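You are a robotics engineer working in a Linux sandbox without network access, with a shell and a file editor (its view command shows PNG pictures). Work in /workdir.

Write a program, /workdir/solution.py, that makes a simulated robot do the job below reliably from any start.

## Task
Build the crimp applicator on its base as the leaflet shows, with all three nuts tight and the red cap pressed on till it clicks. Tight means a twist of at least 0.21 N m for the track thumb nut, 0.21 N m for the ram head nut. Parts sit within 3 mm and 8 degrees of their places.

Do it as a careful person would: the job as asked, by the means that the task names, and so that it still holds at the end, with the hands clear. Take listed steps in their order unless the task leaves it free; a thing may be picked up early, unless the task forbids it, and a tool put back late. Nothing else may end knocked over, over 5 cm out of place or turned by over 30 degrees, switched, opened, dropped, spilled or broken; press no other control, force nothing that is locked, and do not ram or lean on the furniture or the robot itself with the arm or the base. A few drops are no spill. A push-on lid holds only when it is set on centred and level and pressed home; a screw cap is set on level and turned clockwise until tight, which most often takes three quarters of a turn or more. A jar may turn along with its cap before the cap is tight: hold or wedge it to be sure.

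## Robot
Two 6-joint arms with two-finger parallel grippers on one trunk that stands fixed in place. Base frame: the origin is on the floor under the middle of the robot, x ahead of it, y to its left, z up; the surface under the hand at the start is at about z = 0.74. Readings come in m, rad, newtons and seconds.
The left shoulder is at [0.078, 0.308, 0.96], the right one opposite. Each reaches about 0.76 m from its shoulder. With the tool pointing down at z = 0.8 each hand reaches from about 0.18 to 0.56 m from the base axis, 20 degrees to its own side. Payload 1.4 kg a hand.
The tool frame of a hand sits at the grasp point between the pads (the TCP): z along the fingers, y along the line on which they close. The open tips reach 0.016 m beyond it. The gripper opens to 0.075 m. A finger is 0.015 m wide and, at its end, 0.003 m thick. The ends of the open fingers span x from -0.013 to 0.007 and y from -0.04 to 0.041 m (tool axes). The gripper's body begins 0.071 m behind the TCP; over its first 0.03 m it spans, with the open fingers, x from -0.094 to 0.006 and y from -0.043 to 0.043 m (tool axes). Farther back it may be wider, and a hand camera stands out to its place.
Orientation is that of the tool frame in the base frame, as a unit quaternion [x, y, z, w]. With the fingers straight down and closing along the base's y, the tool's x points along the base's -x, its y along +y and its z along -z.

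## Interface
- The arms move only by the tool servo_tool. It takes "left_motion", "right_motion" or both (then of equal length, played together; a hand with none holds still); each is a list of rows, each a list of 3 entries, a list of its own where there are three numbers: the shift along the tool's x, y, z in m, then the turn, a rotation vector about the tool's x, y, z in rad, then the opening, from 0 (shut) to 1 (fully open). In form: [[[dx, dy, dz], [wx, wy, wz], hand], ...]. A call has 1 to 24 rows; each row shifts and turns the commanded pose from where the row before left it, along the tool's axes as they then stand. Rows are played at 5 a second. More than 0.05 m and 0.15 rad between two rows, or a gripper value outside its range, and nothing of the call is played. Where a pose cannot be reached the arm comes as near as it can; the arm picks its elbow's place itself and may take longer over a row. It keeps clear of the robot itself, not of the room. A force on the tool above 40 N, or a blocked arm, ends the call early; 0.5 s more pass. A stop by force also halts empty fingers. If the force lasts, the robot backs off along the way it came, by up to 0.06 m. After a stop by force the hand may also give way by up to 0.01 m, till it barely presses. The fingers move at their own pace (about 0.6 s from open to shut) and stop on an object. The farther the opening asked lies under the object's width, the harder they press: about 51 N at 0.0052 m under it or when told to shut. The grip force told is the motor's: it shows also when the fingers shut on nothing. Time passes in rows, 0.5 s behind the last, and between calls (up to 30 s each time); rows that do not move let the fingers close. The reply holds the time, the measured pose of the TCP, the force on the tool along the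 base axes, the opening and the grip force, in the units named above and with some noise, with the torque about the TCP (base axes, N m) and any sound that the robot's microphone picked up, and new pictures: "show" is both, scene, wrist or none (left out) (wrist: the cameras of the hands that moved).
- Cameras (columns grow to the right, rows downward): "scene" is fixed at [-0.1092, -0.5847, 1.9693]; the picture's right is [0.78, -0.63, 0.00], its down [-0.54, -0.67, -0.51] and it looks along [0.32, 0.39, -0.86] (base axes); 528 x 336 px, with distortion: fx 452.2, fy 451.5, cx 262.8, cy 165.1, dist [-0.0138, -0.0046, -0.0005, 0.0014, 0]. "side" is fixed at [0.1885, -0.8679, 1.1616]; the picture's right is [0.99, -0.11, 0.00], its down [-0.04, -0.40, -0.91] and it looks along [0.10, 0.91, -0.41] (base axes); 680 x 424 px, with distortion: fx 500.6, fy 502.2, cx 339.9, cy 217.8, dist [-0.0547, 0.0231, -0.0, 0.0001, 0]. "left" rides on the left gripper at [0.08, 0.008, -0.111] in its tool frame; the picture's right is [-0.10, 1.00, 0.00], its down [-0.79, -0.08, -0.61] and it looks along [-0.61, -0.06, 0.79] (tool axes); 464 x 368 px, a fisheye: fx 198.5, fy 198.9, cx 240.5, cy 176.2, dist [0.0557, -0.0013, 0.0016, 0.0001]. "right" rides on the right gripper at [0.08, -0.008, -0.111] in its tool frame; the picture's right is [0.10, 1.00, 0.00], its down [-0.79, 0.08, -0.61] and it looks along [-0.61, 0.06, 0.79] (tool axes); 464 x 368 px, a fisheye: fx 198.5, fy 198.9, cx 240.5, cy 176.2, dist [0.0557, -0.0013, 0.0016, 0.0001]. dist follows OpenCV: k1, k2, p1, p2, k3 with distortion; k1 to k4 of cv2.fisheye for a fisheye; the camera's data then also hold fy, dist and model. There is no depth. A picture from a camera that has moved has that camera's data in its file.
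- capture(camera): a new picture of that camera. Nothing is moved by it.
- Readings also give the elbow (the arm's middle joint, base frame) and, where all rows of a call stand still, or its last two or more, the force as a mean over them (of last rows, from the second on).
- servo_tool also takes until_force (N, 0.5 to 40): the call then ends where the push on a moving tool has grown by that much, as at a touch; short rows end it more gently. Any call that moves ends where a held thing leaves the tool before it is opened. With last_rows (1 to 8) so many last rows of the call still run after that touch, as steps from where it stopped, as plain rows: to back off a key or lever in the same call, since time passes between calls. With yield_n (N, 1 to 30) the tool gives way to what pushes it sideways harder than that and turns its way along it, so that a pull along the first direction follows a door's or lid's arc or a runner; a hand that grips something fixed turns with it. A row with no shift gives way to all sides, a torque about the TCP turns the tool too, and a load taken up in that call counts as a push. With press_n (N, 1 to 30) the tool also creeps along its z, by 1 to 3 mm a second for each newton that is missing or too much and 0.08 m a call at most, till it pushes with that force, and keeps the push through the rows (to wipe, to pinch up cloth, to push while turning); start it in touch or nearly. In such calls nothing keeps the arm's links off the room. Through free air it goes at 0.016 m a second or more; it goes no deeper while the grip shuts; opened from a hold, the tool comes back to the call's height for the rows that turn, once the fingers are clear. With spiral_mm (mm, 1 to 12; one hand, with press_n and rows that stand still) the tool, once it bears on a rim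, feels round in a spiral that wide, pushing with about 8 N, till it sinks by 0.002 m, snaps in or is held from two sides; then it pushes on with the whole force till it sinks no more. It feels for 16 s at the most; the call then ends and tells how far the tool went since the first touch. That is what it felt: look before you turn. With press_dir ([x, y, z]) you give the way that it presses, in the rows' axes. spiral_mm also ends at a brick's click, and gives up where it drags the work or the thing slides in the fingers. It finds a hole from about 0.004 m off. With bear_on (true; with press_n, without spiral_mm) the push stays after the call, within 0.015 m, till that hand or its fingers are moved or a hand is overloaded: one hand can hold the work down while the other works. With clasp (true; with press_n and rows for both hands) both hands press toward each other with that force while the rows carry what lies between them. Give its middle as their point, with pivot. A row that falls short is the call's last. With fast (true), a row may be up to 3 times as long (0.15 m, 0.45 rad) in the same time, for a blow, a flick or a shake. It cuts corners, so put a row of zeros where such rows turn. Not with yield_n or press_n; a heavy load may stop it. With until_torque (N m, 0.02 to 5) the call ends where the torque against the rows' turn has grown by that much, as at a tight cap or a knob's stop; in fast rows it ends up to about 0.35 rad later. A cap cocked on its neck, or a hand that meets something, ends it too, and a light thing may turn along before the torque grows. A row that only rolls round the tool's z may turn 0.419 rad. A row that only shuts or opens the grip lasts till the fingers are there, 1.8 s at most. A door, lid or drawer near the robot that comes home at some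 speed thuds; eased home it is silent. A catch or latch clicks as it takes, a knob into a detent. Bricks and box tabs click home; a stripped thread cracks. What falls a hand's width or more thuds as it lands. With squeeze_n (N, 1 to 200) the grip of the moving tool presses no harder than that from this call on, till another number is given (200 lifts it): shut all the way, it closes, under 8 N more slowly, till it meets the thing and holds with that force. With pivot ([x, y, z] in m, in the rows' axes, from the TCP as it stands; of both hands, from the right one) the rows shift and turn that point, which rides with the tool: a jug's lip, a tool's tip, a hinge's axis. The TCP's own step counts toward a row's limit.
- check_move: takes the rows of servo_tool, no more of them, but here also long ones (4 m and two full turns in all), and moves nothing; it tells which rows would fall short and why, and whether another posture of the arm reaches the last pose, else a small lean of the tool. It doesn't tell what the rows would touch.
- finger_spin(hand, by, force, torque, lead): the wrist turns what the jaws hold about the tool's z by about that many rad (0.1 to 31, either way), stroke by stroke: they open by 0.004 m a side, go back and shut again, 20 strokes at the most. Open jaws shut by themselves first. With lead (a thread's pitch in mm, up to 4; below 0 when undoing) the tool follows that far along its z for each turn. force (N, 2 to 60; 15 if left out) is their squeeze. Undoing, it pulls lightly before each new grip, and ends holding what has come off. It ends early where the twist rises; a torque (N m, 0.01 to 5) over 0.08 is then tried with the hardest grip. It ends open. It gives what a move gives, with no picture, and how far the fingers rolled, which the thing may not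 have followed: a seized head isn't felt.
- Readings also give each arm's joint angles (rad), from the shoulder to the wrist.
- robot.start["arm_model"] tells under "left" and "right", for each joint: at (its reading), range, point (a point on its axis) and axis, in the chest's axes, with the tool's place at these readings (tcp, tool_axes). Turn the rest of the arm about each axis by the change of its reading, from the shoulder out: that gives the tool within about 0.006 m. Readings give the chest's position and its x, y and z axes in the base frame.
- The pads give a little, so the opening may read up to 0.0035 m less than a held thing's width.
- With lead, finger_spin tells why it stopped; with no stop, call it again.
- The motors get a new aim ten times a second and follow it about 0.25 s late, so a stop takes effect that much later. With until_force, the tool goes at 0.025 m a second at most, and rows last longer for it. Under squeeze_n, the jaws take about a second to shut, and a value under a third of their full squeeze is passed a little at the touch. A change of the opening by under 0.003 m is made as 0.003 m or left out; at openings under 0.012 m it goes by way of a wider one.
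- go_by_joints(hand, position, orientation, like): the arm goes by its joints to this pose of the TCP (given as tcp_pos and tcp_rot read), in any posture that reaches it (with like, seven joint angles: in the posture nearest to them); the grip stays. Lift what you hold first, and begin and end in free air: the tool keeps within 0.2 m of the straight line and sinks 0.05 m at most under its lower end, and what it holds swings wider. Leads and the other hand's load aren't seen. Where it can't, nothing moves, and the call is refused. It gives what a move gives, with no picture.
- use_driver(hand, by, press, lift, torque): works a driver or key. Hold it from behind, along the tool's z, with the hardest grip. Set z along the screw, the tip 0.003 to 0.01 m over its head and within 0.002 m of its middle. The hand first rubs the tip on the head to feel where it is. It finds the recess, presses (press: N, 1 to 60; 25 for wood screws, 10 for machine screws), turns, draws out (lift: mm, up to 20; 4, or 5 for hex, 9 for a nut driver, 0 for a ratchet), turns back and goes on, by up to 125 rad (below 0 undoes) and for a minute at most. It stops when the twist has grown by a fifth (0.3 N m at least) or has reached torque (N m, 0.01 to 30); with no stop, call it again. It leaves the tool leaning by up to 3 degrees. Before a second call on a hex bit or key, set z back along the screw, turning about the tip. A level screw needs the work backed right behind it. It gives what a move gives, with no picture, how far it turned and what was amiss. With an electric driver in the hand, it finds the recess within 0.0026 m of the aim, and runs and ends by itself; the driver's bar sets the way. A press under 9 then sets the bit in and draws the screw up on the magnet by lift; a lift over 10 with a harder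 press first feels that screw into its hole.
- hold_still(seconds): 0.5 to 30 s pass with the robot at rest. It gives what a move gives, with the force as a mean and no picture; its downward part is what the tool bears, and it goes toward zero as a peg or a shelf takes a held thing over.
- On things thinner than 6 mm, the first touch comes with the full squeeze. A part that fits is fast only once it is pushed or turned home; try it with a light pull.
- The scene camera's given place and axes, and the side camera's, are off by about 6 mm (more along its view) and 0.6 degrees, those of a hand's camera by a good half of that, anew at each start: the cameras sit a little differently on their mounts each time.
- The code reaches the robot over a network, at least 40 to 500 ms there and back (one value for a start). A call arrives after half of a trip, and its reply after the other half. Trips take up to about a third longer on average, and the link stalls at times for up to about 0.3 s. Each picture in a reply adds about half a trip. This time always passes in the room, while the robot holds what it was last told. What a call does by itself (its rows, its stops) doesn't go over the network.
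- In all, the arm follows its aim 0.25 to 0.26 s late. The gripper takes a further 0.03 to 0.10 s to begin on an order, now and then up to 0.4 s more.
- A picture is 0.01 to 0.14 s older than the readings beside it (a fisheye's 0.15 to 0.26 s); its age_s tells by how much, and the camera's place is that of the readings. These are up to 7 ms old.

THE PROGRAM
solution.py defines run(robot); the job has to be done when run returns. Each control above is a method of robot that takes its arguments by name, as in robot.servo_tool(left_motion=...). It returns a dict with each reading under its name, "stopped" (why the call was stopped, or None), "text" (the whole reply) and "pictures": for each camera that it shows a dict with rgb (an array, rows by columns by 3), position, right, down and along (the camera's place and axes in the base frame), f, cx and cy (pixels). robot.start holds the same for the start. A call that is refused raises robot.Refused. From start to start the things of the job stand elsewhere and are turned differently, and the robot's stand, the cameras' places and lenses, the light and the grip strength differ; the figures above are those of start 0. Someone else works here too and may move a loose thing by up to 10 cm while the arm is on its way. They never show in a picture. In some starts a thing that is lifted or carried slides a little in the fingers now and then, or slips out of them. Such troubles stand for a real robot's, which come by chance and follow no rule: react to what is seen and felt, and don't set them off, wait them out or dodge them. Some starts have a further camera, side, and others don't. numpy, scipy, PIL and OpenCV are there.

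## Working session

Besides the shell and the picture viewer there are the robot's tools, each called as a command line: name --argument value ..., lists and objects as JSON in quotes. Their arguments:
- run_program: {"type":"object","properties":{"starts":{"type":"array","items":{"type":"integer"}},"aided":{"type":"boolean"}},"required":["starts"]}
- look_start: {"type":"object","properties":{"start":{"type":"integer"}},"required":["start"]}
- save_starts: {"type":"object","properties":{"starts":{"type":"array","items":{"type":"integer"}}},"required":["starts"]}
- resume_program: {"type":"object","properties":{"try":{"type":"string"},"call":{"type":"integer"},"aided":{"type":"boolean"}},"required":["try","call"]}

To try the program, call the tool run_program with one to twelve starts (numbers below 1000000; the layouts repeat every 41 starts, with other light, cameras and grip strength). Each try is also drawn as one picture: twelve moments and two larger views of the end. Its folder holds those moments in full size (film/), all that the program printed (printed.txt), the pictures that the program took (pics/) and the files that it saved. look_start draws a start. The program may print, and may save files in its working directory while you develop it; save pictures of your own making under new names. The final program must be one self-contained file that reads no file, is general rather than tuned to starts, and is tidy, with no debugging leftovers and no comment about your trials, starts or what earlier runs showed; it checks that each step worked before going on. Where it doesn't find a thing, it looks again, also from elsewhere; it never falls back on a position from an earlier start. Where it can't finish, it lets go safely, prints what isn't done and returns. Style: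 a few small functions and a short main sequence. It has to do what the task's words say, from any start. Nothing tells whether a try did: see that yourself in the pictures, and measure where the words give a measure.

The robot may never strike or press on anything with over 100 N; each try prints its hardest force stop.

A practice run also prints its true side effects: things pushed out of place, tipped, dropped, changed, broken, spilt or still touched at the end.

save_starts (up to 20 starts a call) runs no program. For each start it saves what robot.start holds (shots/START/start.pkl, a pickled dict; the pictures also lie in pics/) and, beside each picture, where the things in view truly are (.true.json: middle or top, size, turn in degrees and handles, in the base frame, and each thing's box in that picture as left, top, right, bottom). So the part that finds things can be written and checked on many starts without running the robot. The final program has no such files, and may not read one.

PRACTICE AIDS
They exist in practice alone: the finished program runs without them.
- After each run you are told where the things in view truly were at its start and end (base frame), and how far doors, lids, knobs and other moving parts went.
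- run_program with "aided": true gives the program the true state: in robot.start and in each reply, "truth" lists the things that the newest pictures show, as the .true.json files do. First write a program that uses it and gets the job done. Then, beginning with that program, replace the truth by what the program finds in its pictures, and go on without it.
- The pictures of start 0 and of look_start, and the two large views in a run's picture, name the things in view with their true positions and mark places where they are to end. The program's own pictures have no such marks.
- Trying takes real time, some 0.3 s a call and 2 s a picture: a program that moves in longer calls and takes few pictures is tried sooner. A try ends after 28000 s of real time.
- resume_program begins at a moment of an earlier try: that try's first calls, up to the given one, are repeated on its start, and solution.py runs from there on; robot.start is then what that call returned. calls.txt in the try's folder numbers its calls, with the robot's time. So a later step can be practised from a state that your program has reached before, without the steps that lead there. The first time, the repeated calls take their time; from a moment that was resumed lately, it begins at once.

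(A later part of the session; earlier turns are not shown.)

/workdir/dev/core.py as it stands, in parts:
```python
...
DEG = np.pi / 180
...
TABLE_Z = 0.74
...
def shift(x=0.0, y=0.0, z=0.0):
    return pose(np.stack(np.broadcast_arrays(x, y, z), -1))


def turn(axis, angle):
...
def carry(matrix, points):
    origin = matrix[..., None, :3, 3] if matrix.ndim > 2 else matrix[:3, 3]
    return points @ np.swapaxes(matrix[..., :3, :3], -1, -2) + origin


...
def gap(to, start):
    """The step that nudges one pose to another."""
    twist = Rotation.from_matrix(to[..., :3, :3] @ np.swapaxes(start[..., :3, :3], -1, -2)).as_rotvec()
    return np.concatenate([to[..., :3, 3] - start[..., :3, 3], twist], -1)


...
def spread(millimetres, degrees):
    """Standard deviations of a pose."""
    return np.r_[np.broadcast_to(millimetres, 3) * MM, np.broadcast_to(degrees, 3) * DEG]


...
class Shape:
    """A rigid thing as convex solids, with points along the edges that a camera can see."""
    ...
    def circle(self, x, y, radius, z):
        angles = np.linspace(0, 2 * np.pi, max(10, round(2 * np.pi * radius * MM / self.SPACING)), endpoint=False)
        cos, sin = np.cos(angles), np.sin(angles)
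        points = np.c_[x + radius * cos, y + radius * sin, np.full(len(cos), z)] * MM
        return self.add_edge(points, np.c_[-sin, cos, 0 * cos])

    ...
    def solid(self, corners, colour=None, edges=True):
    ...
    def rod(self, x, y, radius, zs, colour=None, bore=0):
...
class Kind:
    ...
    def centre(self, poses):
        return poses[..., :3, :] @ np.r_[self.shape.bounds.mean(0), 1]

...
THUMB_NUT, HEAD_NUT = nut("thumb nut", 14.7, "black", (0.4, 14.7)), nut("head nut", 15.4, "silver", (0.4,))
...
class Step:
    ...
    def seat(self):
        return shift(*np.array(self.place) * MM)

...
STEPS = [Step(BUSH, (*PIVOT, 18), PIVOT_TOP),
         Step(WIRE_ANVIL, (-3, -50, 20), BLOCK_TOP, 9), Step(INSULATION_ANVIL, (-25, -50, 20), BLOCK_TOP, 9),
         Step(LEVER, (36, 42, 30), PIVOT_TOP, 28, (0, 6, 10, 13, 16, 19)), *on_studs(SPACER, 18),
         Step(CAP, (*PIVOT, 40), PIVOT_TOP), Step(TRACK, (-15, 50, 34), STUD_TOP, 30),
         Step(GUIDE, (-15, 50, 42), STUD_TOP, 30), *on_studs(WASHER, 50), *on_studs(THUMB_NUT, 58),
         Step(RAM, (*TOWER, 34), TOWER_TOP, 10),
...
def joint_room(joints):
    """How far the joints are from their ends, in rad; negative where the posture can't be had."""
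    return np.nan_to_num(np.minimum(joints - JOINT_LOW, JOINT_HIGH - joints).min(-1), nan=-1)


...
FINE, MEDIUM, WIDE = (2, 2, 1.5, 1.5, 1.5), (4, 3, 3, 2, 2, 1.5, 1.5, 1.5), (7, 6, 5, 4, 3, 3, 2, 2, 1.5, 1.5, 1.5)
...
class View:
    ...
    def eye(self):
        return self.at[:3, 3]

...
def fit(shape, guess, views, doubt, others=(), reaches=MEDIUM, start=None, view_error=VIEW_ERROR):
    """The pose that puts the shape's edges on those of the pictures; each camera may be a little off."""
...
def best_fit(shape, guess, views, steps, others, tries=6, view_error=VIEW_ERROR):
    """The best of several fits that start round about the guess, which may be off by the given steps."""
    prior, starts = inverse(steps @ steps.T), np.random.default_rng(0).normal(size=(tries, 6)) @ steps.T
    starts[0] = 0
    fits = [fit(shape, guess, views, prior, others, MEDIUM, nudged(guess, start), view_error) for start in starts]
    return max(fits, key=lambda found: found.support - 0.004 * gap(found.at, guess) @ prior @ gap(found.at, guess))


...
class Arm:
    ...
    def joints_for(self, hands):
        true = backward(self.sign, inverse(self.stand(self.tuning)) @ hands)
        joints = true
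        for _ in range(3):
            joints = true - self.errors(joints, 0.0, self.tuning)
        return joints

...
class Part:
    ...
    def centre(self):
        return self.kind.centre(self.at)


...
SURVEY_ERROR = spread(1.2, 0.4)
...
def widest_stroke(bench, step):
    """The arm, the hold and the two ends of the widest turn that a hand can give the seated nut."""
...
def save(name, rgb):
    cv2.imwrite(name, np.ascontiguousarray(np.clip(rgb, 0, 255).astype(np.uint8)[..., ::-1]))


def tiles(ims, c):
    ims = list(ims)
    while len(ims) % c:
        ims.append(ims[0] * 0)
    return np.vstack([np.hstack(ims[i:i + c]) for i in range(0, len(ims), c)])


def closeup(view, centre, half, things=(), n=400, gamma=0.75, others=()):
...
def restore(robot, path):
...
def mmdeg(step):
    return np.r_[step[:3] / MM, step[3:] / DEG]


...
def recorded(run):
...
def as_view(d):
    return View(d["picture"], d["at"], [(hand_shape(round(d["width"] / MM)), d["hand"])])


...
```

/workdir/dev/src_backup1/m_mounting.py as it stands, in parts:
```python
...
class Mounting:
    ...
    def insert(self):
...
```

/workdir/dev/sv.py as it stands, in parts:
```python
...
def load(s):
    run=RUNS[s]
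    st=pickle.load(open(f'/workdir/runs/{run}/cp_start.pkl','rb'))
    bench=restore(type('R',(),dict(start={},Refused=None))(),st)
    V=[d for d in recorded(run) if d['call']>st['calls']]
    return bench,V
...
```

```bash
cd /workdir && sed -n '/STEP 19 head nut attempt 0/,$p' runs/038_start37/log.txt | cut -c1-230; ls runs/038_start37 runs/038_start4
```

```text
1074 STEP 19 head nut attempt 0
1082   choices [(0.56, 0.42, 'f', 5), (0.55, 0.35, 'L', 0), (0.55, 0.35, 'L', 0), (0.54, 0.41, 'f', 5), (0.42, 0.34, 'L', 0)]
1083   examined head nut 0.42 138 moved 6.2 False board 0.44 549 
1084 plan head nut share 0.0 lean 0 1.8 [('right', 0, 1, -22.5, 0, [0.51, -0.05, 0.86], [0.0, 0.0, 1.0])]
1089   hover 0.27 86 [-0.05 -1.07 -0.78 -0.53 -0.81  0.07]
1091    reach [ 0.43 -0.33  0.08 -0.2   0.2  -0.1 ] [-0.4  0.3  0.6]
1092   shut [ 0.03 -0.2   0.23 -0.2  -0.02 -0.11] width 26.5 of 27.5
1093   held 0.48 54 [-0.38  0.05  0.6  -0.12 -8.98  0.03]
1094   lifted [ 0.96 -0.87 38.07 -0.22 -0.35 -0.05] [ 0.4 -0.2 -1.9] w 26.5
1094 TROUBLE the right arm can't reach there
1094 STEP 19 head nut attempt 1
1099   held 0.45 54 [ 0.02  0.15 -0.27 -0.31 -0.84  0.08]
1102   set down [-1.92  3.14  1.28  0.09 -0.19 -0.08] [ 0.  -0.9  3.5]
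1109   choices [(0.46, 0.34, 'L', 0), (0.45, 0.3, 'L', 0), (0.44, 0.37, 'f', 0), (0.44, 0.3, 'L', 0), (0.39, 0.28, 'f', 4)]
1109   examined head nut 0.34 170 moved 5.1 True board 0.00 0 
1110 plan head nut share 0.0 lean 0 1.8 [('right', 0, 1, -22.5, 0, [0.51, -0.05, 0.86], [0.0, 0.0, 1.0])]
1113   hover 0.21 85 [-4.58 -1.45  0.39  0.11  0.04 -0.01]
1114    reach [-0.09  0.16 -0.17 -0.09  0.02 -0.13] [ 1.  -0.4  0.6]
1115   shut [ 0.23  0.5   0.14 -0.08 -0.02 -0.13] width 26.3 of 27.5
1117   slid? 0.25 0.42 [-1.34  0.14 -0.17  0.1  -5.5  -0.04]
1117   held 0.42 54 [-1.34  0.14 -0.17  0.1  -5.5  -0.04]
1118   lifted [-0.46 -1.44 34.95 -0.12 -0.22 -0.03] [ 0.4 -0.1 -2.8] w 26.3
1122   base 0.39 368 [ 0.61 -0.28 -0.52 -0.18 -0.16 -0.04]
1122   ram 0.44 82 [-0.11  0.01  0.    0.08 -0.33  0.42]
1123   slid? 0.35 0.37 [ 2.3  -0.02  0.2  -0.25  6.21  0.25]
1123   held 0.35 57 [ 0.15 -0.11 -0.16 -0.1   0.38  0.03]
1126   peck aim [-0.04  0.01  0.  ] got [-0.34 -1.37 -0.03] h 0.3 F [-1.8 -0.7  4.9]
1131   peck aim [0.29 0.27 0.  ] got [ 0.23  0.43 -0.06] h -3.4 F [-0.5 -1.6  3.2]
1134   base 0.36 348 [-1.11  0.07 -1.47 -0.12 -0.   -0.06]
1134   ram 0.52 64 [ 0.02 -0.04  0.04  0.18  0.07  0.08]
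1134   held 0.43 57 [ 0.1   0.04 -0.26 -0.08  0.11  0.02]
1134   depth by camera 2.1
1141   peck aim [0.86 0.46 0.  ] got [-0.45  0.98  0.04] h -3.8 F [2.2 0.6 6.5]
1143   base 0.39 332 [-1.1   0.58 -1.41 -0.13 -0.09 -0.01]
1143   ram 0.53 61 [ 0.02 -0.01  0.03  0.01  0.11  0.4 ]
1144   slid? 0.38 0.42 [ 0.3   0.05 -0.35 -0.19 -3.05  0.11]
1144   held 0.38 54 [ 0.77  0.05  0.26 -0.06 -0.76  0.02]
1144   depth by camera 3.3
1148 screw right 315.0 465.0 tilt 37.500000000000036
1150   base 0.36 378 [ 3.46  1.55  0.39  0.38 -0.14 -0.19]
1157    stroke 149 total 0.42 0 [ 2.31  5.55 16.32] w 26.8 [-3.  -2.6  4.4]
1160 stopped: None ["right hand out of reach, approached as far as the arm can: row 1 (row 1: the arm can't take that pose from this posture; short by 0.0 m and 0.07 rad)"]
1163 TROUBLE the head nut is not between the fingers
1163 STEP 19 head nut attempt 2
1167 stopped: stopped in row 9 (right hand): the held thing left the tool; the commanded pose is now the measured one []
1168 TROUBLE the right arm was stopped
1168 STEP 19 head nut attempt 3
1170 search 0.435695508972969 334 [0.48 0.01 0.74]
1170 screw right 315.0 465.0 tilt 37.500000000000036
1174   base 0.36 366 [ 2.82  2.02 -0.7   0.24  0.01 -0.12]
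1181    stroke 150 total 0.42 0 [ 2.27  7.4  11.36] w 27.0 [-2.6 -3.7  3.1]
1183 stopped: None ["right hand out of reach, approached as far as the arm can: row 1 (row 1: the arm can't take that pose from this posture; short by 0.0 m and 0.087 rad)"]
1188 TROUBLE the head nut is not between the fingers
1188 STEP 19 head nut attempt 4
1195 stopped: stopped in row 11 (right hand): the held thing left the tool; the commanded pose is now the measured one []
1195 TROUBLE the right arm was stopped
1195 STEP 19 head nut attempt 5
1197 search 0.40216946985046614 358 [ 0.43 -0.01  0.74]
1197 base moved [-52.57 -15.56   0.     0.     0.   -28.21]
1198 screw right 315.0 510.0 tilt 0.0
1201   base 0.5 306 [-0.26  0.31 -0.52  0.05  0.15  0.06]
1210    stroke 194 total 0.54 0 [-0.5   1.61  1.74] w 26.8 [2.9 1.7 0.5]
1219    stroke 194 total 1.08 0 [-0.71  1.78  3.09] w 26.5 [3.3 1.6 1.9]
1230    stroke 194 total 1.62 0 [-1.6   1.52  2.55] w 26.5 [1.2 0.5 1.9]
1240    stroke 194 total 2.16 0 [-1.37  2.16  1.9 ] w 27.0 [3.6 1.8 1.5]
1249    stroke 194 total 2.70 0 [-1.05  1.07  1.98] w 26.3 [3.1 1.6 2.6]
1260    stroke 194 total 3.24 0 [-1.31  1.24  0.48] w 26.8 [1.8 0.2 2.1]
1271    stroke 195 total 3.78 0 [-0.22  1.35  0.5 ] w 26.8 [3.1 1.8 1.9]
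1282    stroke 194 total 4.32 0 [-1.38  1.57  0.45] w 26.5 [-1.  -0.2  0. ]
1294    stroke 194 total 4.86 0 [-1.72  1.9   0.41] w 27.0 [1.7 2.  0.6]
1305    stroke 194 total 5.40 0 [-1.69  2.77  1.  ] w 26.5 [1.1 1.4 3.8]
1313 stopped: stopped in row 4 (right hand): the torque grew by the amount asked; the commanded pose is now the measured one []
1315    stroke 61 total 5.57 1 [ 0.4  -1.26 -0.17] w 26.5 [-3.6 -2.1 -0.5]
1320 stopped: stopped in row 4 (right hand): the torque grew by the amount asked; the commanded pose is now the measured one []
1322    stroke 6 total 5.58 2 [0.53 0.43 1.38] w 26.5 [1.7 1.4 0. ]
1328 stopped: stopped in row 3 (right hand): the torque grew by the amount asked; the commanded pose is now the measured one []
1329    stroke 4 total 5.60 3 [ 1.59 -1.3  -0.77] w 26.5 [-1.  -1.1  0.3]
1332   base 0.48 299 [-0.87  0.3  -0.67 -0.03  0.16 -0.01]
1332   seat 78 [-0.37  0.23  0.66  0.2  -0.48  0.01] [0.47 0.4  0.2  0.19 0.21 0.18]
1332 CHECKPOINT 19 740
1334 END
runs/038_start37:
calls.txt
cp_0.pkl
cp_1.pkl
cp_10.pkl
cp_11.pkl
cp_12.pkl
cp_13.pkl
cp_14.pkl
cp_15.pkl
cp_16.pkl
cp_17.pkl
cp_18.pkl
cp_19.pkl
cp_2.pkl
cp_3.pkl
cp_4.pkl
cp_5.pkl
cp_6.pkl
cp_7.pkl
cp_8.pkl
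cp_9.pkl
cp_start.pkl
film
film.png
log.txt
pics
printed.txt
sheet0.png
sheet1.png
sheet2.png
sheet3.png
sheet4.png
sheet5.png
sheet6.png
solution.py
truth.pkl
views.pkl

runs/038_start4:
calls.txt
cp_0.pkl
cp_1.pkl
cp_10.pkl
cp_11.pkl
cp_12.pkl
cp_13.pkl
cp_14.pkl
cp_15.pkl
cp_16.pkl
cp_17.pkl
cp_18.pkl
cp_2.pkl
cp_3.pkl
cp_4.pkl
cp_5.pkl
cp_6.pkl
cp_7.pkl
cp_8.pkl
cp_9.pkl
cp_start.pkl
film
film.png
log.txt
pics
printed.txt
sheet0.png
sheet1.png
sheet2.png
sheet3.png
sheet4.png
sheet5.png
sheet6.png
solution.py
truth.pkl
views.pkl
```

```bash
cd /workdir && grep CHECKPOINT runs/038_start37/log.txt | tail -3; sed -n '655,715p' runs/038_start37/calls.txt | cut -c1-260
```

```text
1032 CHECKPOINT 17 615
1074 CHECKPOINT 18 639
1332 CHECKPOINT 19 740
655 1576.9 s servo_tool
656 1578.0 s servo_tool
657 1580.7 s servo_tool
658 1582.1 s servo_tool
659 1583.5 s servo_tool
660 1585.3 s servo_tool
661 1590.2 s servo_tool
662 1591.2 s servo_tool
663 1593.9 s servo_tool
664 1595.0 s servo_tool
665 1598.2 s servo_tool
666 1600.6 s servo_tool
667 1601.6 s servo_tool
668 1603.1 s servo_tool
669 1605.3 s servo_tool
670 1606.8 s servo_tool
671 1607.8 s servo_tool
672 1610.2 s servo_tool
673 1614.9 s servo_tool
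674 1616.0 s servo_tool
675 1619.4 s servo_tool
676 1622.6 s servo_tool
677 1623.6 s servo_tool
678 1627.2 s servo_tool
679 1628.1 s servo_tool
680 1630.0 s servo_tool
681 1631.6 s servo_tool
682 1635.9 s servo_tool
683 1636.9 s servo_tool
684 1639.3 s servo_tool
685 1641.2 s servo_tool
686 1643.9 s servo_tool
687 1645.5 s servo_tool
688 1646.5 s go_by_joints
689 1648.4 s servo_tool
690 1651.0 s servo_tool
691 1652.2 s go_by_joints
692 1653.4 s servo_tool
693 1654.4 s servo_tool
694 1660.7 s servo_tool
695 1661.7 s servo_tool
696 1664.4 s servo_tool
697 1666.2 s servo_tool
698 1668.4 s servo_tool
699 1670.1 s servo_tool
700 1671.1 s go_by_joints
701 1673.1 s servo_tool
702 1676.4 s servo_tool
703 1677.4 s go_by_joints
704 1678.6 s servo_tool
705 1679.7 s servo_tool
706 1686.0 s servo_tool
707 1687.0 s servo_tool
708 1689.7 s servo_tool
709 1691.6 s servo_tool
710 1694.2 s servo_tool
711 1697.8 s servo_tool
712 1700.4 s servo_tool
713 1704.1 s servo_tool
714 1707.5 s servo_tool
715 1711.3 s servo_tool
```

View /workdir/runs/038_start37/sheet6.png

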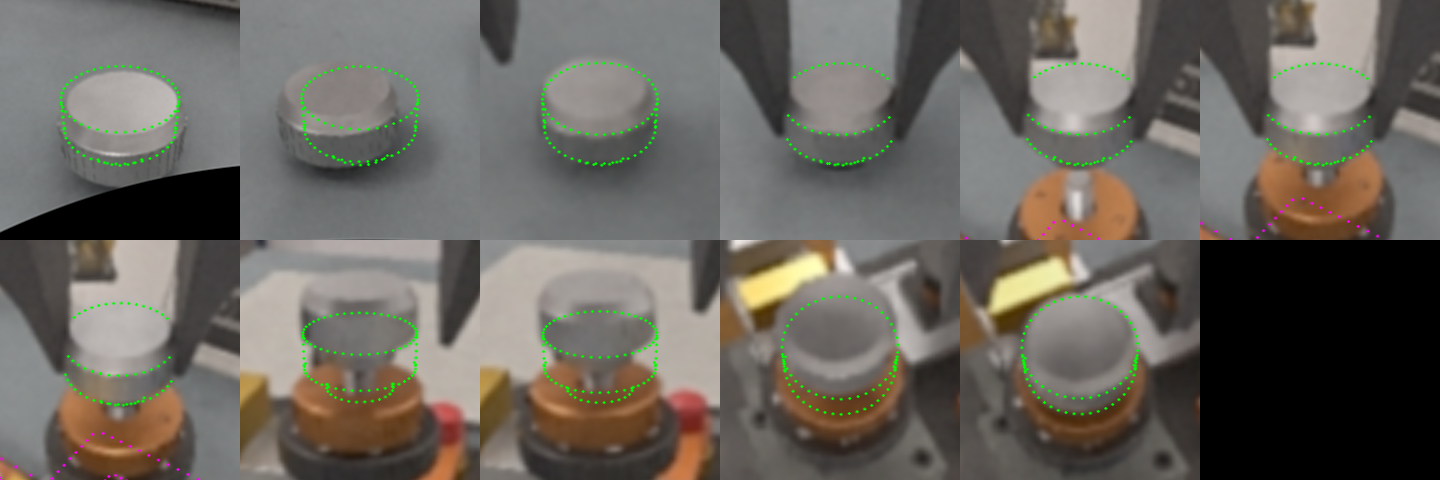

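View /workdir/runs/038_start4/sheet6.png

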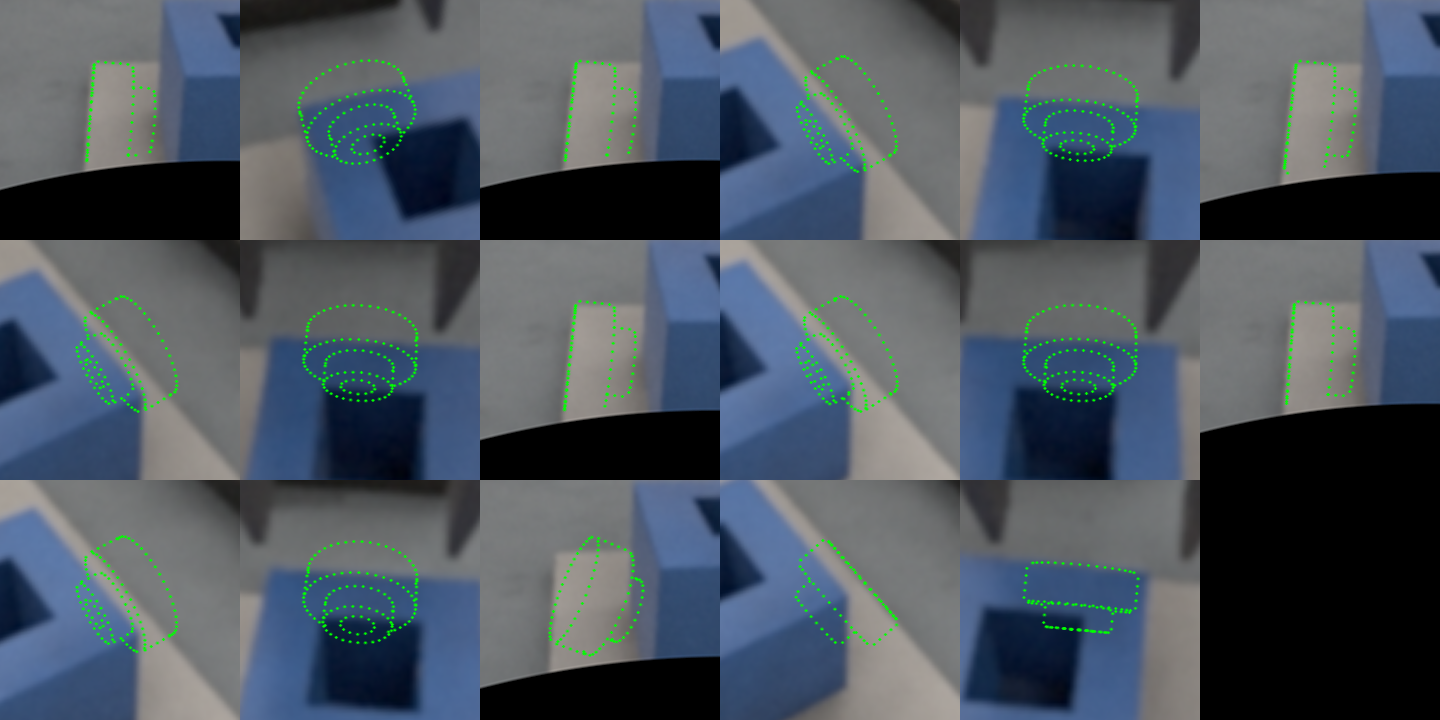

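```bash
cd /workdir && python - <<'E'
import pickle
for r in ('038_start4','038_start37'):
    t=pickle.load(open(f'runs/{r}/truth.pkl','rb'))
    for x in t:
        if 'nut' in x['name'] or 'base' in x['name'] or 'board' in x['name'] or 'dial' in x['name']: print(x)
E
grep -n "parts" runs/038_start4/log.txt | cut -c1-900; sed -n '/STEP 19 head nut attempt 0/,/attempt 3/p' runs/038_start4/log.txt | cut -c1-200
```

```text
{'name': 'applicator base', 'centre': [0.432, 0.125, 0.778], 'size': [0.21, 0.12, 0.076], 'yaw': -91.0, 'tilt': 0, 'foot_top_z': [0.74, 0.816]}
{'name': 'wire dial', 'centre': [0.264, -0.073, 0.753], 'size': [0.042, 0.04, 0.01], 'yaw': -17.0, 'tilt': 0, 'foot_top_z': [0.748, 0.758]}
{'name': 'insulation dial', 'centre': [0.316, -0.135, 0.753], 'size': [0.033, 0.031, 0.01], 'yaw': 56.0, 'tilt': 0, 'foot_top_z': [0.748, 0.758]}
{'name': 'applicator base', 'centre': [0.485, 0.02, 0.778], 'size': [0.21, 0.12, 0.076], 'yaw': -90.0, 'tilt': 0, 'foot_top_z': [0.74, 0.816]}
{'name': 'wire dial', 'centre': [0.384, -0.122, 0.751], 'size': [0.042, 0.04, 0.01], 'yaw': -105.0, 'tilt': 17, 'foot_top_z': [0.739, 0.763]}
{'name': 'insulation dial', 'centre': [0.408, -0.19, 0.753], 'size': [0.033, 0.031, 0.01], 'yaw': 18.0, 'tilt': 0, 'foot_top_z': [0.748, 0.758]}
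20: 116 parts pivot bush 1.10 [41,237] t0 | wire anvil 0.87 [-71,-127] t89 | insulation anvil 0.60 [-160,-308] t9 | feed lever 0.89 [15,386] t0 | track spacer 1.11 [-167,198] t6 | track spacer 1.09 [-148,249] t5 | red cap 1.06 [108,57] t0 | feed track 0.95 [-184,329] t0 | strip guide 0.98 [-79,330] t0 | drag washer 1.11 [-92,234] t0 | drag washer 0.86 [-112,138] t27 | thumb nut 1.01 [-52,226] t0 | thumb nut 0.67 [-198,387] t2 | ram 0.91 [8,-201] t0 | wire crimper 1.02 [50,-291] t0 | insulation crimper 0.62 [51,-361] t0 | wire dial 0.70 [-166,-202] t2 | insulation dial 0.91 [-112,-264] t4 | guard 0.63 [-78,-353] t0 | head nut 0.59 [-117,-320] t23
456:1015 parts insulation dial 0.88 [-79,-217] t4 | guard 0.77 [-77,-353] t0 | head nut 0.68 [-120,-318] t15
507:1138 parts head nut 0.41 [22,-166] t98
508:1169 parts head nut 0.33 [82,-314] t0
516:1220 parts head nut 0.34 [74,-274] t75
517:1249 parts head nut 0.34 [36,-164] t90
1092 STEP 19 head nut attempt 0
1098   choices [(0.33, 0.21, 'L', 0), (0.33, 0.17, 'L', 179), (0.31, 0.22, 'f', 1), (0.3, 0.18, 'f', 179), (0.3, 0.17, 'L', 0)]
1098   examined head nut 0.21 109 moved 15.7 True board 0.41 572 
1098 TROUBLE the head nut is not where it was
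1098 STEP 19 head nut attempt 1
1102 search 0.46870441753453757 311 [0.44 0.12 0.74]
1116 board 0.7338041807073988 [-0.36 -0.36 -0.    0.01 -0.01  0.08]
1132 board 0.4739771370530737 [-0.73  0.13  0.    0.    0.01  0.13]
1138 parts head nut 0.41 [22,-166] t98
1169 parts head nut 0.33 [82,-314] t0
1179   choices [(0.15, 0.09, 'f', 8), (0.13, 0.05, 'L', 0), (0.12, 0.04, 'L', 90), (0.11, 0.04, 'f', 174), (0.11, 0.04, 'L', 179)]
1179   examined head nut 0.09 103 moved 10.5 False board 0.47 206 
1179 TROUBLE the head nut is not where it was
1179 STEP 19 head nut attempt 2
1183 search 0.457175628203817 315 [0.44 0.12 0.74]
1197 board 0.7174831026286411 [ 0.18  0.12  0.   -0.    0.    0.03]
1214 board 0.4624536859928407 [-0.37  0.14  0.01  0.   -0.    0.08]
1220 parts head nut 0.34 [74,-274] t75
1249 parts head nut 0.34 [36,-164] t90
1259   choices [(0.36, 0.31, 'f', 84), (0.29, 0.28, 'f', 83), (0.24, 0.22, 'f', 6), (0.21, 0.1, 'L', 89), (0.18, 0.13, 'L', 0)]
1259   examined head nut 0.31 116 moved 8.5 False board 0.42 294 
1262 plan head nut share 0.0 lean 0 11.2 [('right', 0, 1, -97.5, 0, [0.33, -0.11, 0.76], [-1.0, 0.0, 0.0]), ('left', 0, 2, 45.0, 0, [0.47, 0.06, 0.86], [0.0, 0.0, 1.0])]
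1266   hover 0.11 28 [-0.16 -2.16 -0.85  1.06 -0.03  0.04]
1266 TROUBLE the head nut is not under the hand
1266 STEP 19 head nut attempt 3
```

View /workdir/runs/038_start4/film.png

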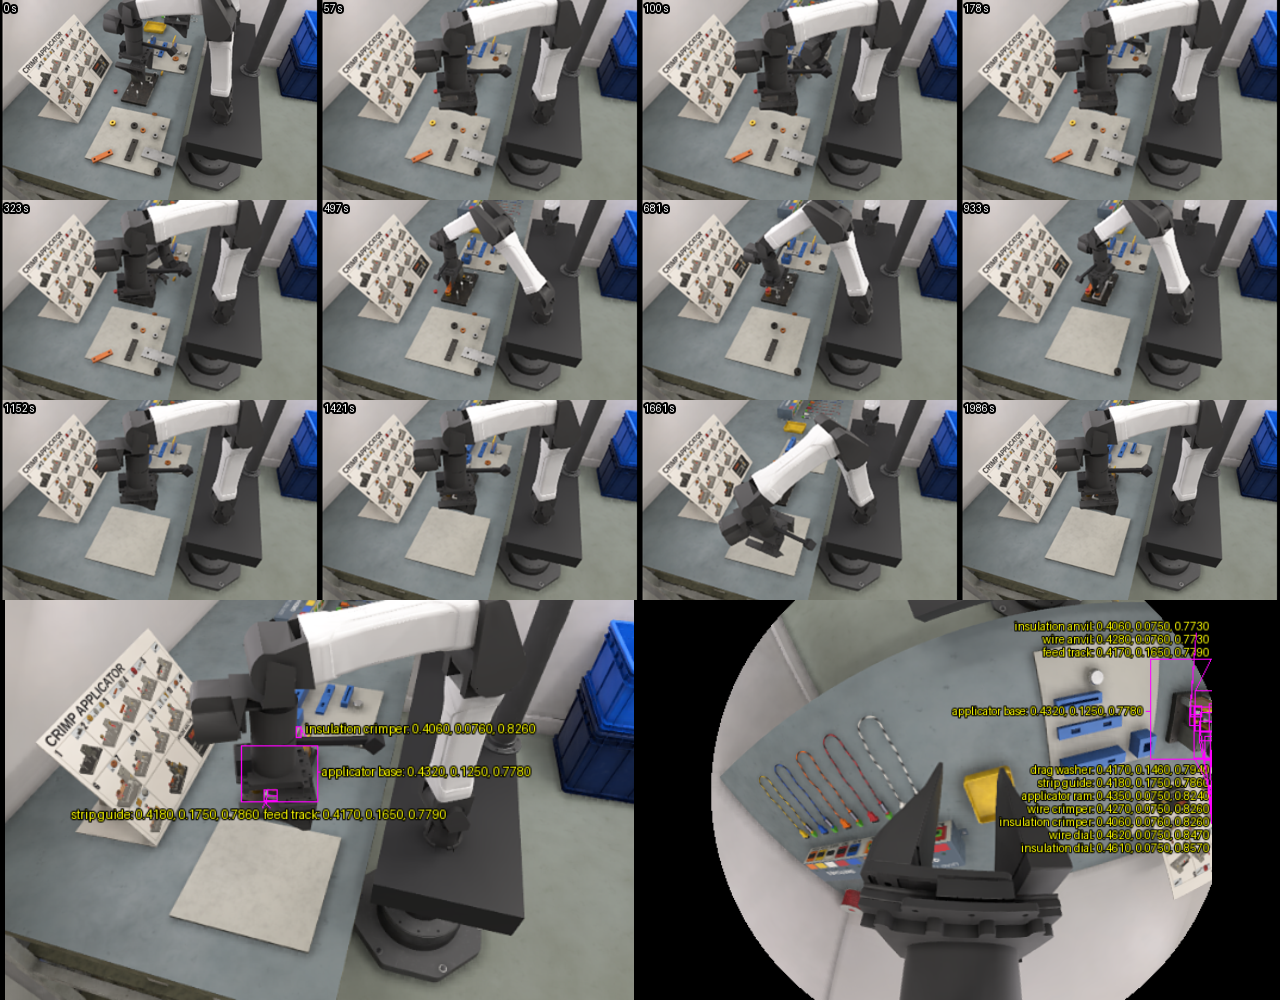

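```bash
cd /workdir && cat > dev/t30.py <<'E'
import sys; sys.path.insert(0,'/workdir/dev')
from core import *
ims=[]
R=recorded('038_start37')
for d in R:
    if d['call']>639 and d['call']<715:
        print(d['call'], d['side'], d['load'] and d['load'][0], (d['hand'][:3,3]).round(3))
R4=recorded('038_start4')
cp=pickle.load(open('runs/038_start4/cp_18.pkl','rb')); print(cp['calls'],[(n,a[:3,3]) for n,a,m in cp['loose']])
p4=cp['loose'][0][1]
for d in R4:
    if cp['calls']<d['call']<cp['calls']+6:
        ims.append(closeup(as_view(d),HEAD_NUT.centre(p4),0.032,(),480))
cp=pickle.load(open('runs/038_start37/cp_18.pkl','rb')); print(cp['calls'],[(n,a[:3,3]) for n,a,m in cp['loose']])
p=cp['loose'][0][1]
for d in R:
    if cp['calls']<d['call']<cp['calls']+11:
        ims.append(closeup(as_view(d),HEAD_NUT.centre(p),0.028,(),480))
save('v/a.png',tiles(ims,3))
E
OMP_NUM_THREADS=1 python dev/t30.py
```

```text
641 right None [ 0.32 -0.36  0.81]
644 right None [ 0.31 -0.43  0.83]
648 right None [ 0.25 -0.41  0.79]
652 right head nut [ 0.26 -0.4   0.76]
656 right head nut [0.32 0.   0.79]
662 right None [0.34 0.08 0.8 ]
664 right None [0.34 0.06 0.81]
667 right None [ 0.33 -0.01  0.79]
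671 right head nut [0.32 0.   0.76]
674 right head nut [ 0.51 -0.05  0.91]
677 right head nut [ 0.51 -0.05  0.89]
679 right head nut [ 0.51 -0.05  0.89]
683 right None [ 0.52 -0.07  0.9 ]
693 right None [ 0.38 -0.07  0.95]
695 right None [ 0.52 -0.07  0.91]
705 right None [ 0.38 -0.07  0.95]
707 right None [ 0.43 -0.07  0.92]
686 [('head nut', array([ 0.31, -0.2 ,  0.75]))]
639 [('head nut', array([ 0.26, -0.4 ,  0.74]))]
```

View /workdir/v/a.png

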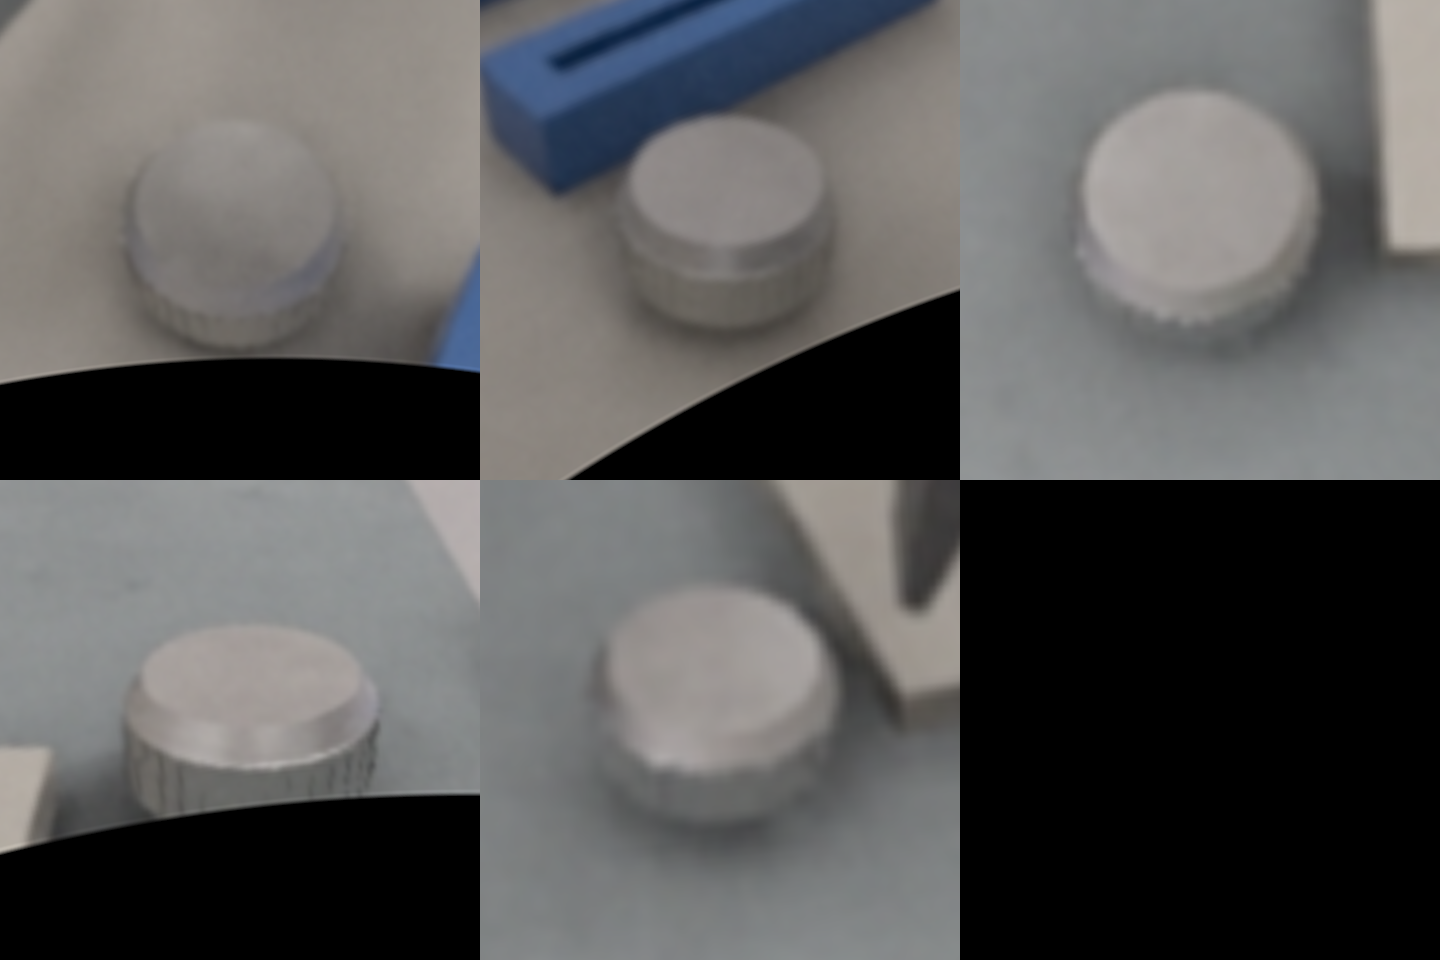

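```bash
cd /workdir && cat > dev/t31.py <<'E'
import sys; sys.path.insert(0,'/workdir/dev')
from core import *
from scipy.optimize import minimize
R={d['call']:d for d in recorded('038_start37')}
R4=recorded('038_start4')
cp=pickle.load(open('runs/038_start4/cp_18.pkl','rb')); p4=cp['loose'][0][1]
v4=[as_view(d) for d in R4 if cp['calls']<d['call']<cp['calls']+6]
p=pickle.load(open('runs/038_start37/cp_18.pkl','rb'))['loose'][0][1]
def make(r1,z1,z2,r2,z3,rb=8.5):
    s=Shape().rod(0,0,rb,(0.4,z1),'silver').rod(0,0,r1,(z1,z2),'silver')
    a=np.arange(12)*np.pi/6
    s.solid([(r*np.cos(t),r*np.sin(t),z) for t in a for r,z in ((r1,z2),(r2,z3))],'silver',False).circle(0,0,r2,z3)
    return s
groups=[([as_view(R[c]) for c in (641,644,648)],shift(p[0,3],p[1,3],TABLE_Z)),
        ([as_view(R[c]) for c in (662,664,667)],shift(*(R[671]['hand']@R[671]['load'][1])[:2,3],TABLE_Z)),
        (v4,shift(p4[0,3],p4[1,3],TABLE_Z+.008))]
s=make(14,6.2,15.2,12,19.5)
ims=[]
for k,(views,g) in enumerate(groups):
    f=best_fit(s,g,views,np.diag(spread((5,5,1.5),(.3,.3,.3))),(),30,SURVEY_ERROR)
    print(f.support,f.count,mmdeg(gap(f.at,g)))
    groups[k]=(views,f.at)
def score(x,show_=False):
    s=make(*x); tot=0
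    for views,g in groups:
        for v in views:
            f=fit(s,g,[v],spread((1.5,1.5,1.0),(.3,.3,.3)),(),MEDIUM,view_error=spread(.02,.01))
            tot+=f.support
            if show_: ims.append(closeup(v,carry(f.at,np.array([0,0,.01])),.022,[(s,f.at)],360)); print(round(f.support,2),mmdeg(gap(f.at,g)))
    return -tot
r=minimize(score,[14,6.2,15.2,12,19.5],method='Nelder-Mead',options=dict(initial_simplex=np.array([14,6.2,15.2,12,19.5])+np.vstack([np.zeros(5),np.eye(5)*.6]),maxfev=150))
print(r.x,r.fun)
score(r.x,True)
save('v/a.png',tiles(ims,4))
E
OMP_NUM_THREADS=1 python dev/t31.py
```

```text
0.422220211851651 295 [-2.12  2.48 -1.17  0.04 -0.09 -0.  ]
0.3718984193077885 301 [-0.15 -1.23 -1.26 -0.09 -0.01  0.  ]
0.26972670528228376 197 [-2.25 -1.4   0.27 -0.02 -0.04  0.  ]
[14.16  6.78 15.4  12.04 19.11] -3.5588246384629847
0.5 [-0.17  0.67  0.13 -0.03 -0.03 -0.  ]
0.54 [-0.69  0.93 -0.77 -0.    0.15  0.  ]
0.51 [ 0.44 -0.09 -0.3  -0.01  0.03 -0.  ]
0.6 [-0.74 -0.78 -0.12 -0.09  0.05 -0.  ]
0.42 [ 0.81 -1.21  0.36 -0.03  0.11 -0.  ]
0.4 [-0.41  0.89  0.6  -0.02 -0.01  0.  ]
0.19 [-0.15  0.1   0.26  0.01  0.04 -0.  ]
0.4 [ 0.12 -0.41  1.07 -0.08 -0.07 -0.  ]
```

View /workdir/v/a.png

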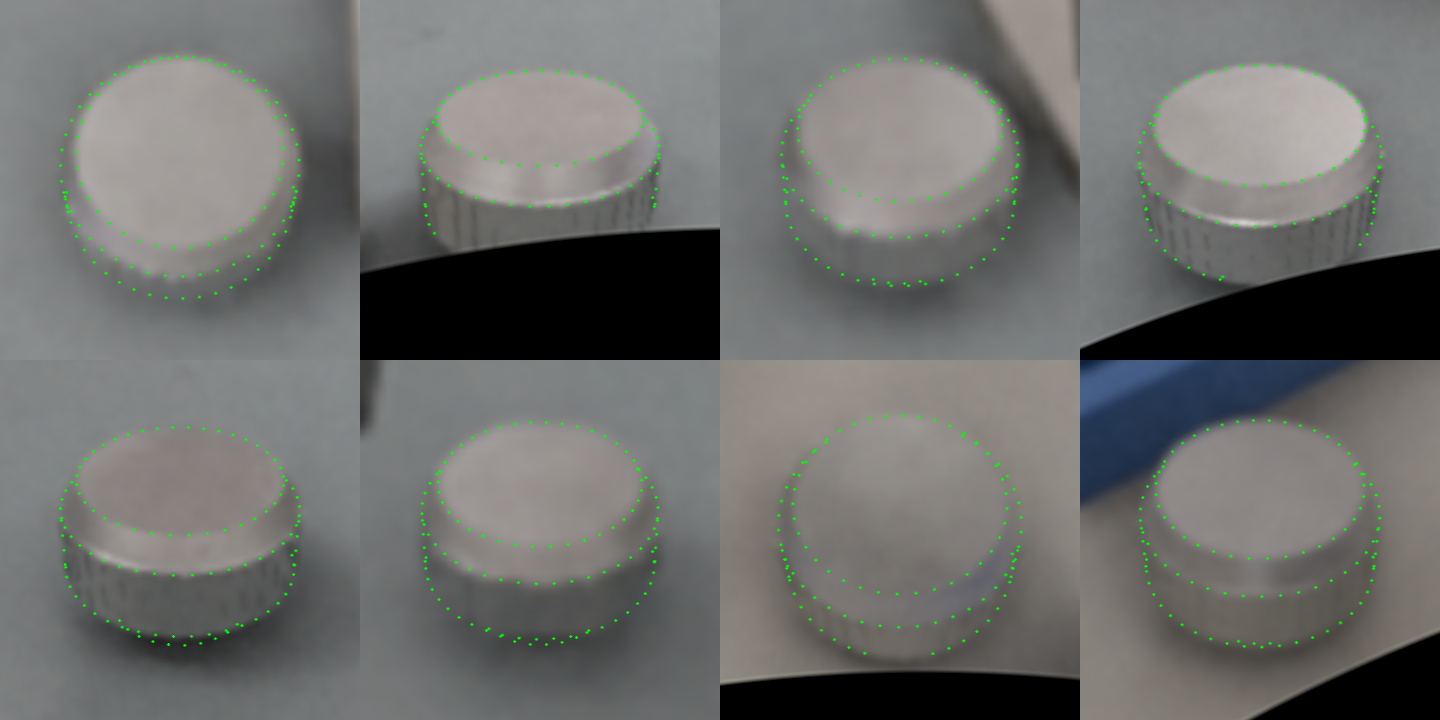

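```bash
cd /workdir && cat > dev/t32.py <<'E'
import sys; sys.path.insert(0,'/workdir/dev')
from core import *
class Rb: 
    start=pickle.load(open('/workdir/shots/37/start.pkl','rb')); Refused=Exception
print([(j['range']) for j in Rb.start['arm_model']['right']['joints']] if 'joints' in Rb.start['arm_model']['right'] else Rb.start['arm_model']['right'])
bench=restore(Rb,'runs/038_start37/cp_18.pkl')
step=STEPS[19]; bench.loose=[]; bench.seated.append(step)
arm,hold,low,high=widest_stroke(bench,step)
print(arm.side,low/DEG,high/DEG,np.arccos(-hold[2,2])/DEG)
a=np.linspace(high,low,11)
J=arm.joints_for(bench.base@step.seat@turn('z',a)@hold)
print(np.c_[a/DEG,J,joint_room(J)])
E
OMP_NUM_THREADS=1 python dev/t32.py
```

```text
{'at': [0.19844, 0.11729, 0.0, 1.72962, 1.28613, 1.56172, 0.19879], 'range': [[-2.58309, 3.01942], [-1.53589, 2.05949], [0.0, 0.0], [0.03491, 3.05433], [-1.53589, 1.53589], [0.03491, 3.10669], [-2.05949, 2.05949]], 'point': [[0.06, -0.3, -0.0409], [0.0796, -0.296, 0.0], [0.0796, -0.296, 0.0], [0.1099, -0.2899, 0.2622], [0.357, -0.2403, 0.2531], [0.3964, -0.2324, 0.1795], [0.3579, -0.2398, 0.1438]], 'axis': [[0.0, 0.0, 1.0], [-0.1971, 0.9804, 0.0], [0.0, 0.0, 0.0], [-0.1971, 0.9804, 0.0], [-0.1971, 0.9804, 0.0], [-0.9803, -0.1971, -0.0086], [0.0067, 0.0105, -0.9999]], 'slides': [False, False, False, False, False, False, False], 'tcp': [0.3148, -0.2384, 0.0125], 'tool_axes': [[-1.0, 0.0003, -0.0067], [0.0003, 0.9999, 0.0105], [0.0067, 0.0105, -0.9999]]}
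right 315.0 465.0 37.500000000000036
[[465.     0.41   1.01   0.72   1.23  -0.65  -1.42   0.25]
 [450.     0.42   0.82   1.09   0.86  -0.59  -1.09   0.62]
 [435.     0.44   0.7    1.32   0.59  -0.49  -0.79   0.89]
 [420.     0.47   0.62   1.46   0.41  -0.34  -0.51   1.04]
 [405.     0.51   0.58   1.54   0.31  -0.17  -0.25   1.09]
 [390.     0.55   0.57   1.56   0.29   0.02  -0.01   1.05]
 [375.     0.6    0.59   1.53   0.33   0.2    0.23   1.  ]
 [360.     0.63   0.63   1.43   0.45   0.37   0.49   0.97]
 [345.     0.66   0.72   1.27   0.65   0.51   0.78   0.83]
 [330.     0.68   0.85   1.03   0.93   0.6    1.09   0.55]
 [315.     0.69   1.08   0.58   1.34   0.65   1.41   0.14]]
```

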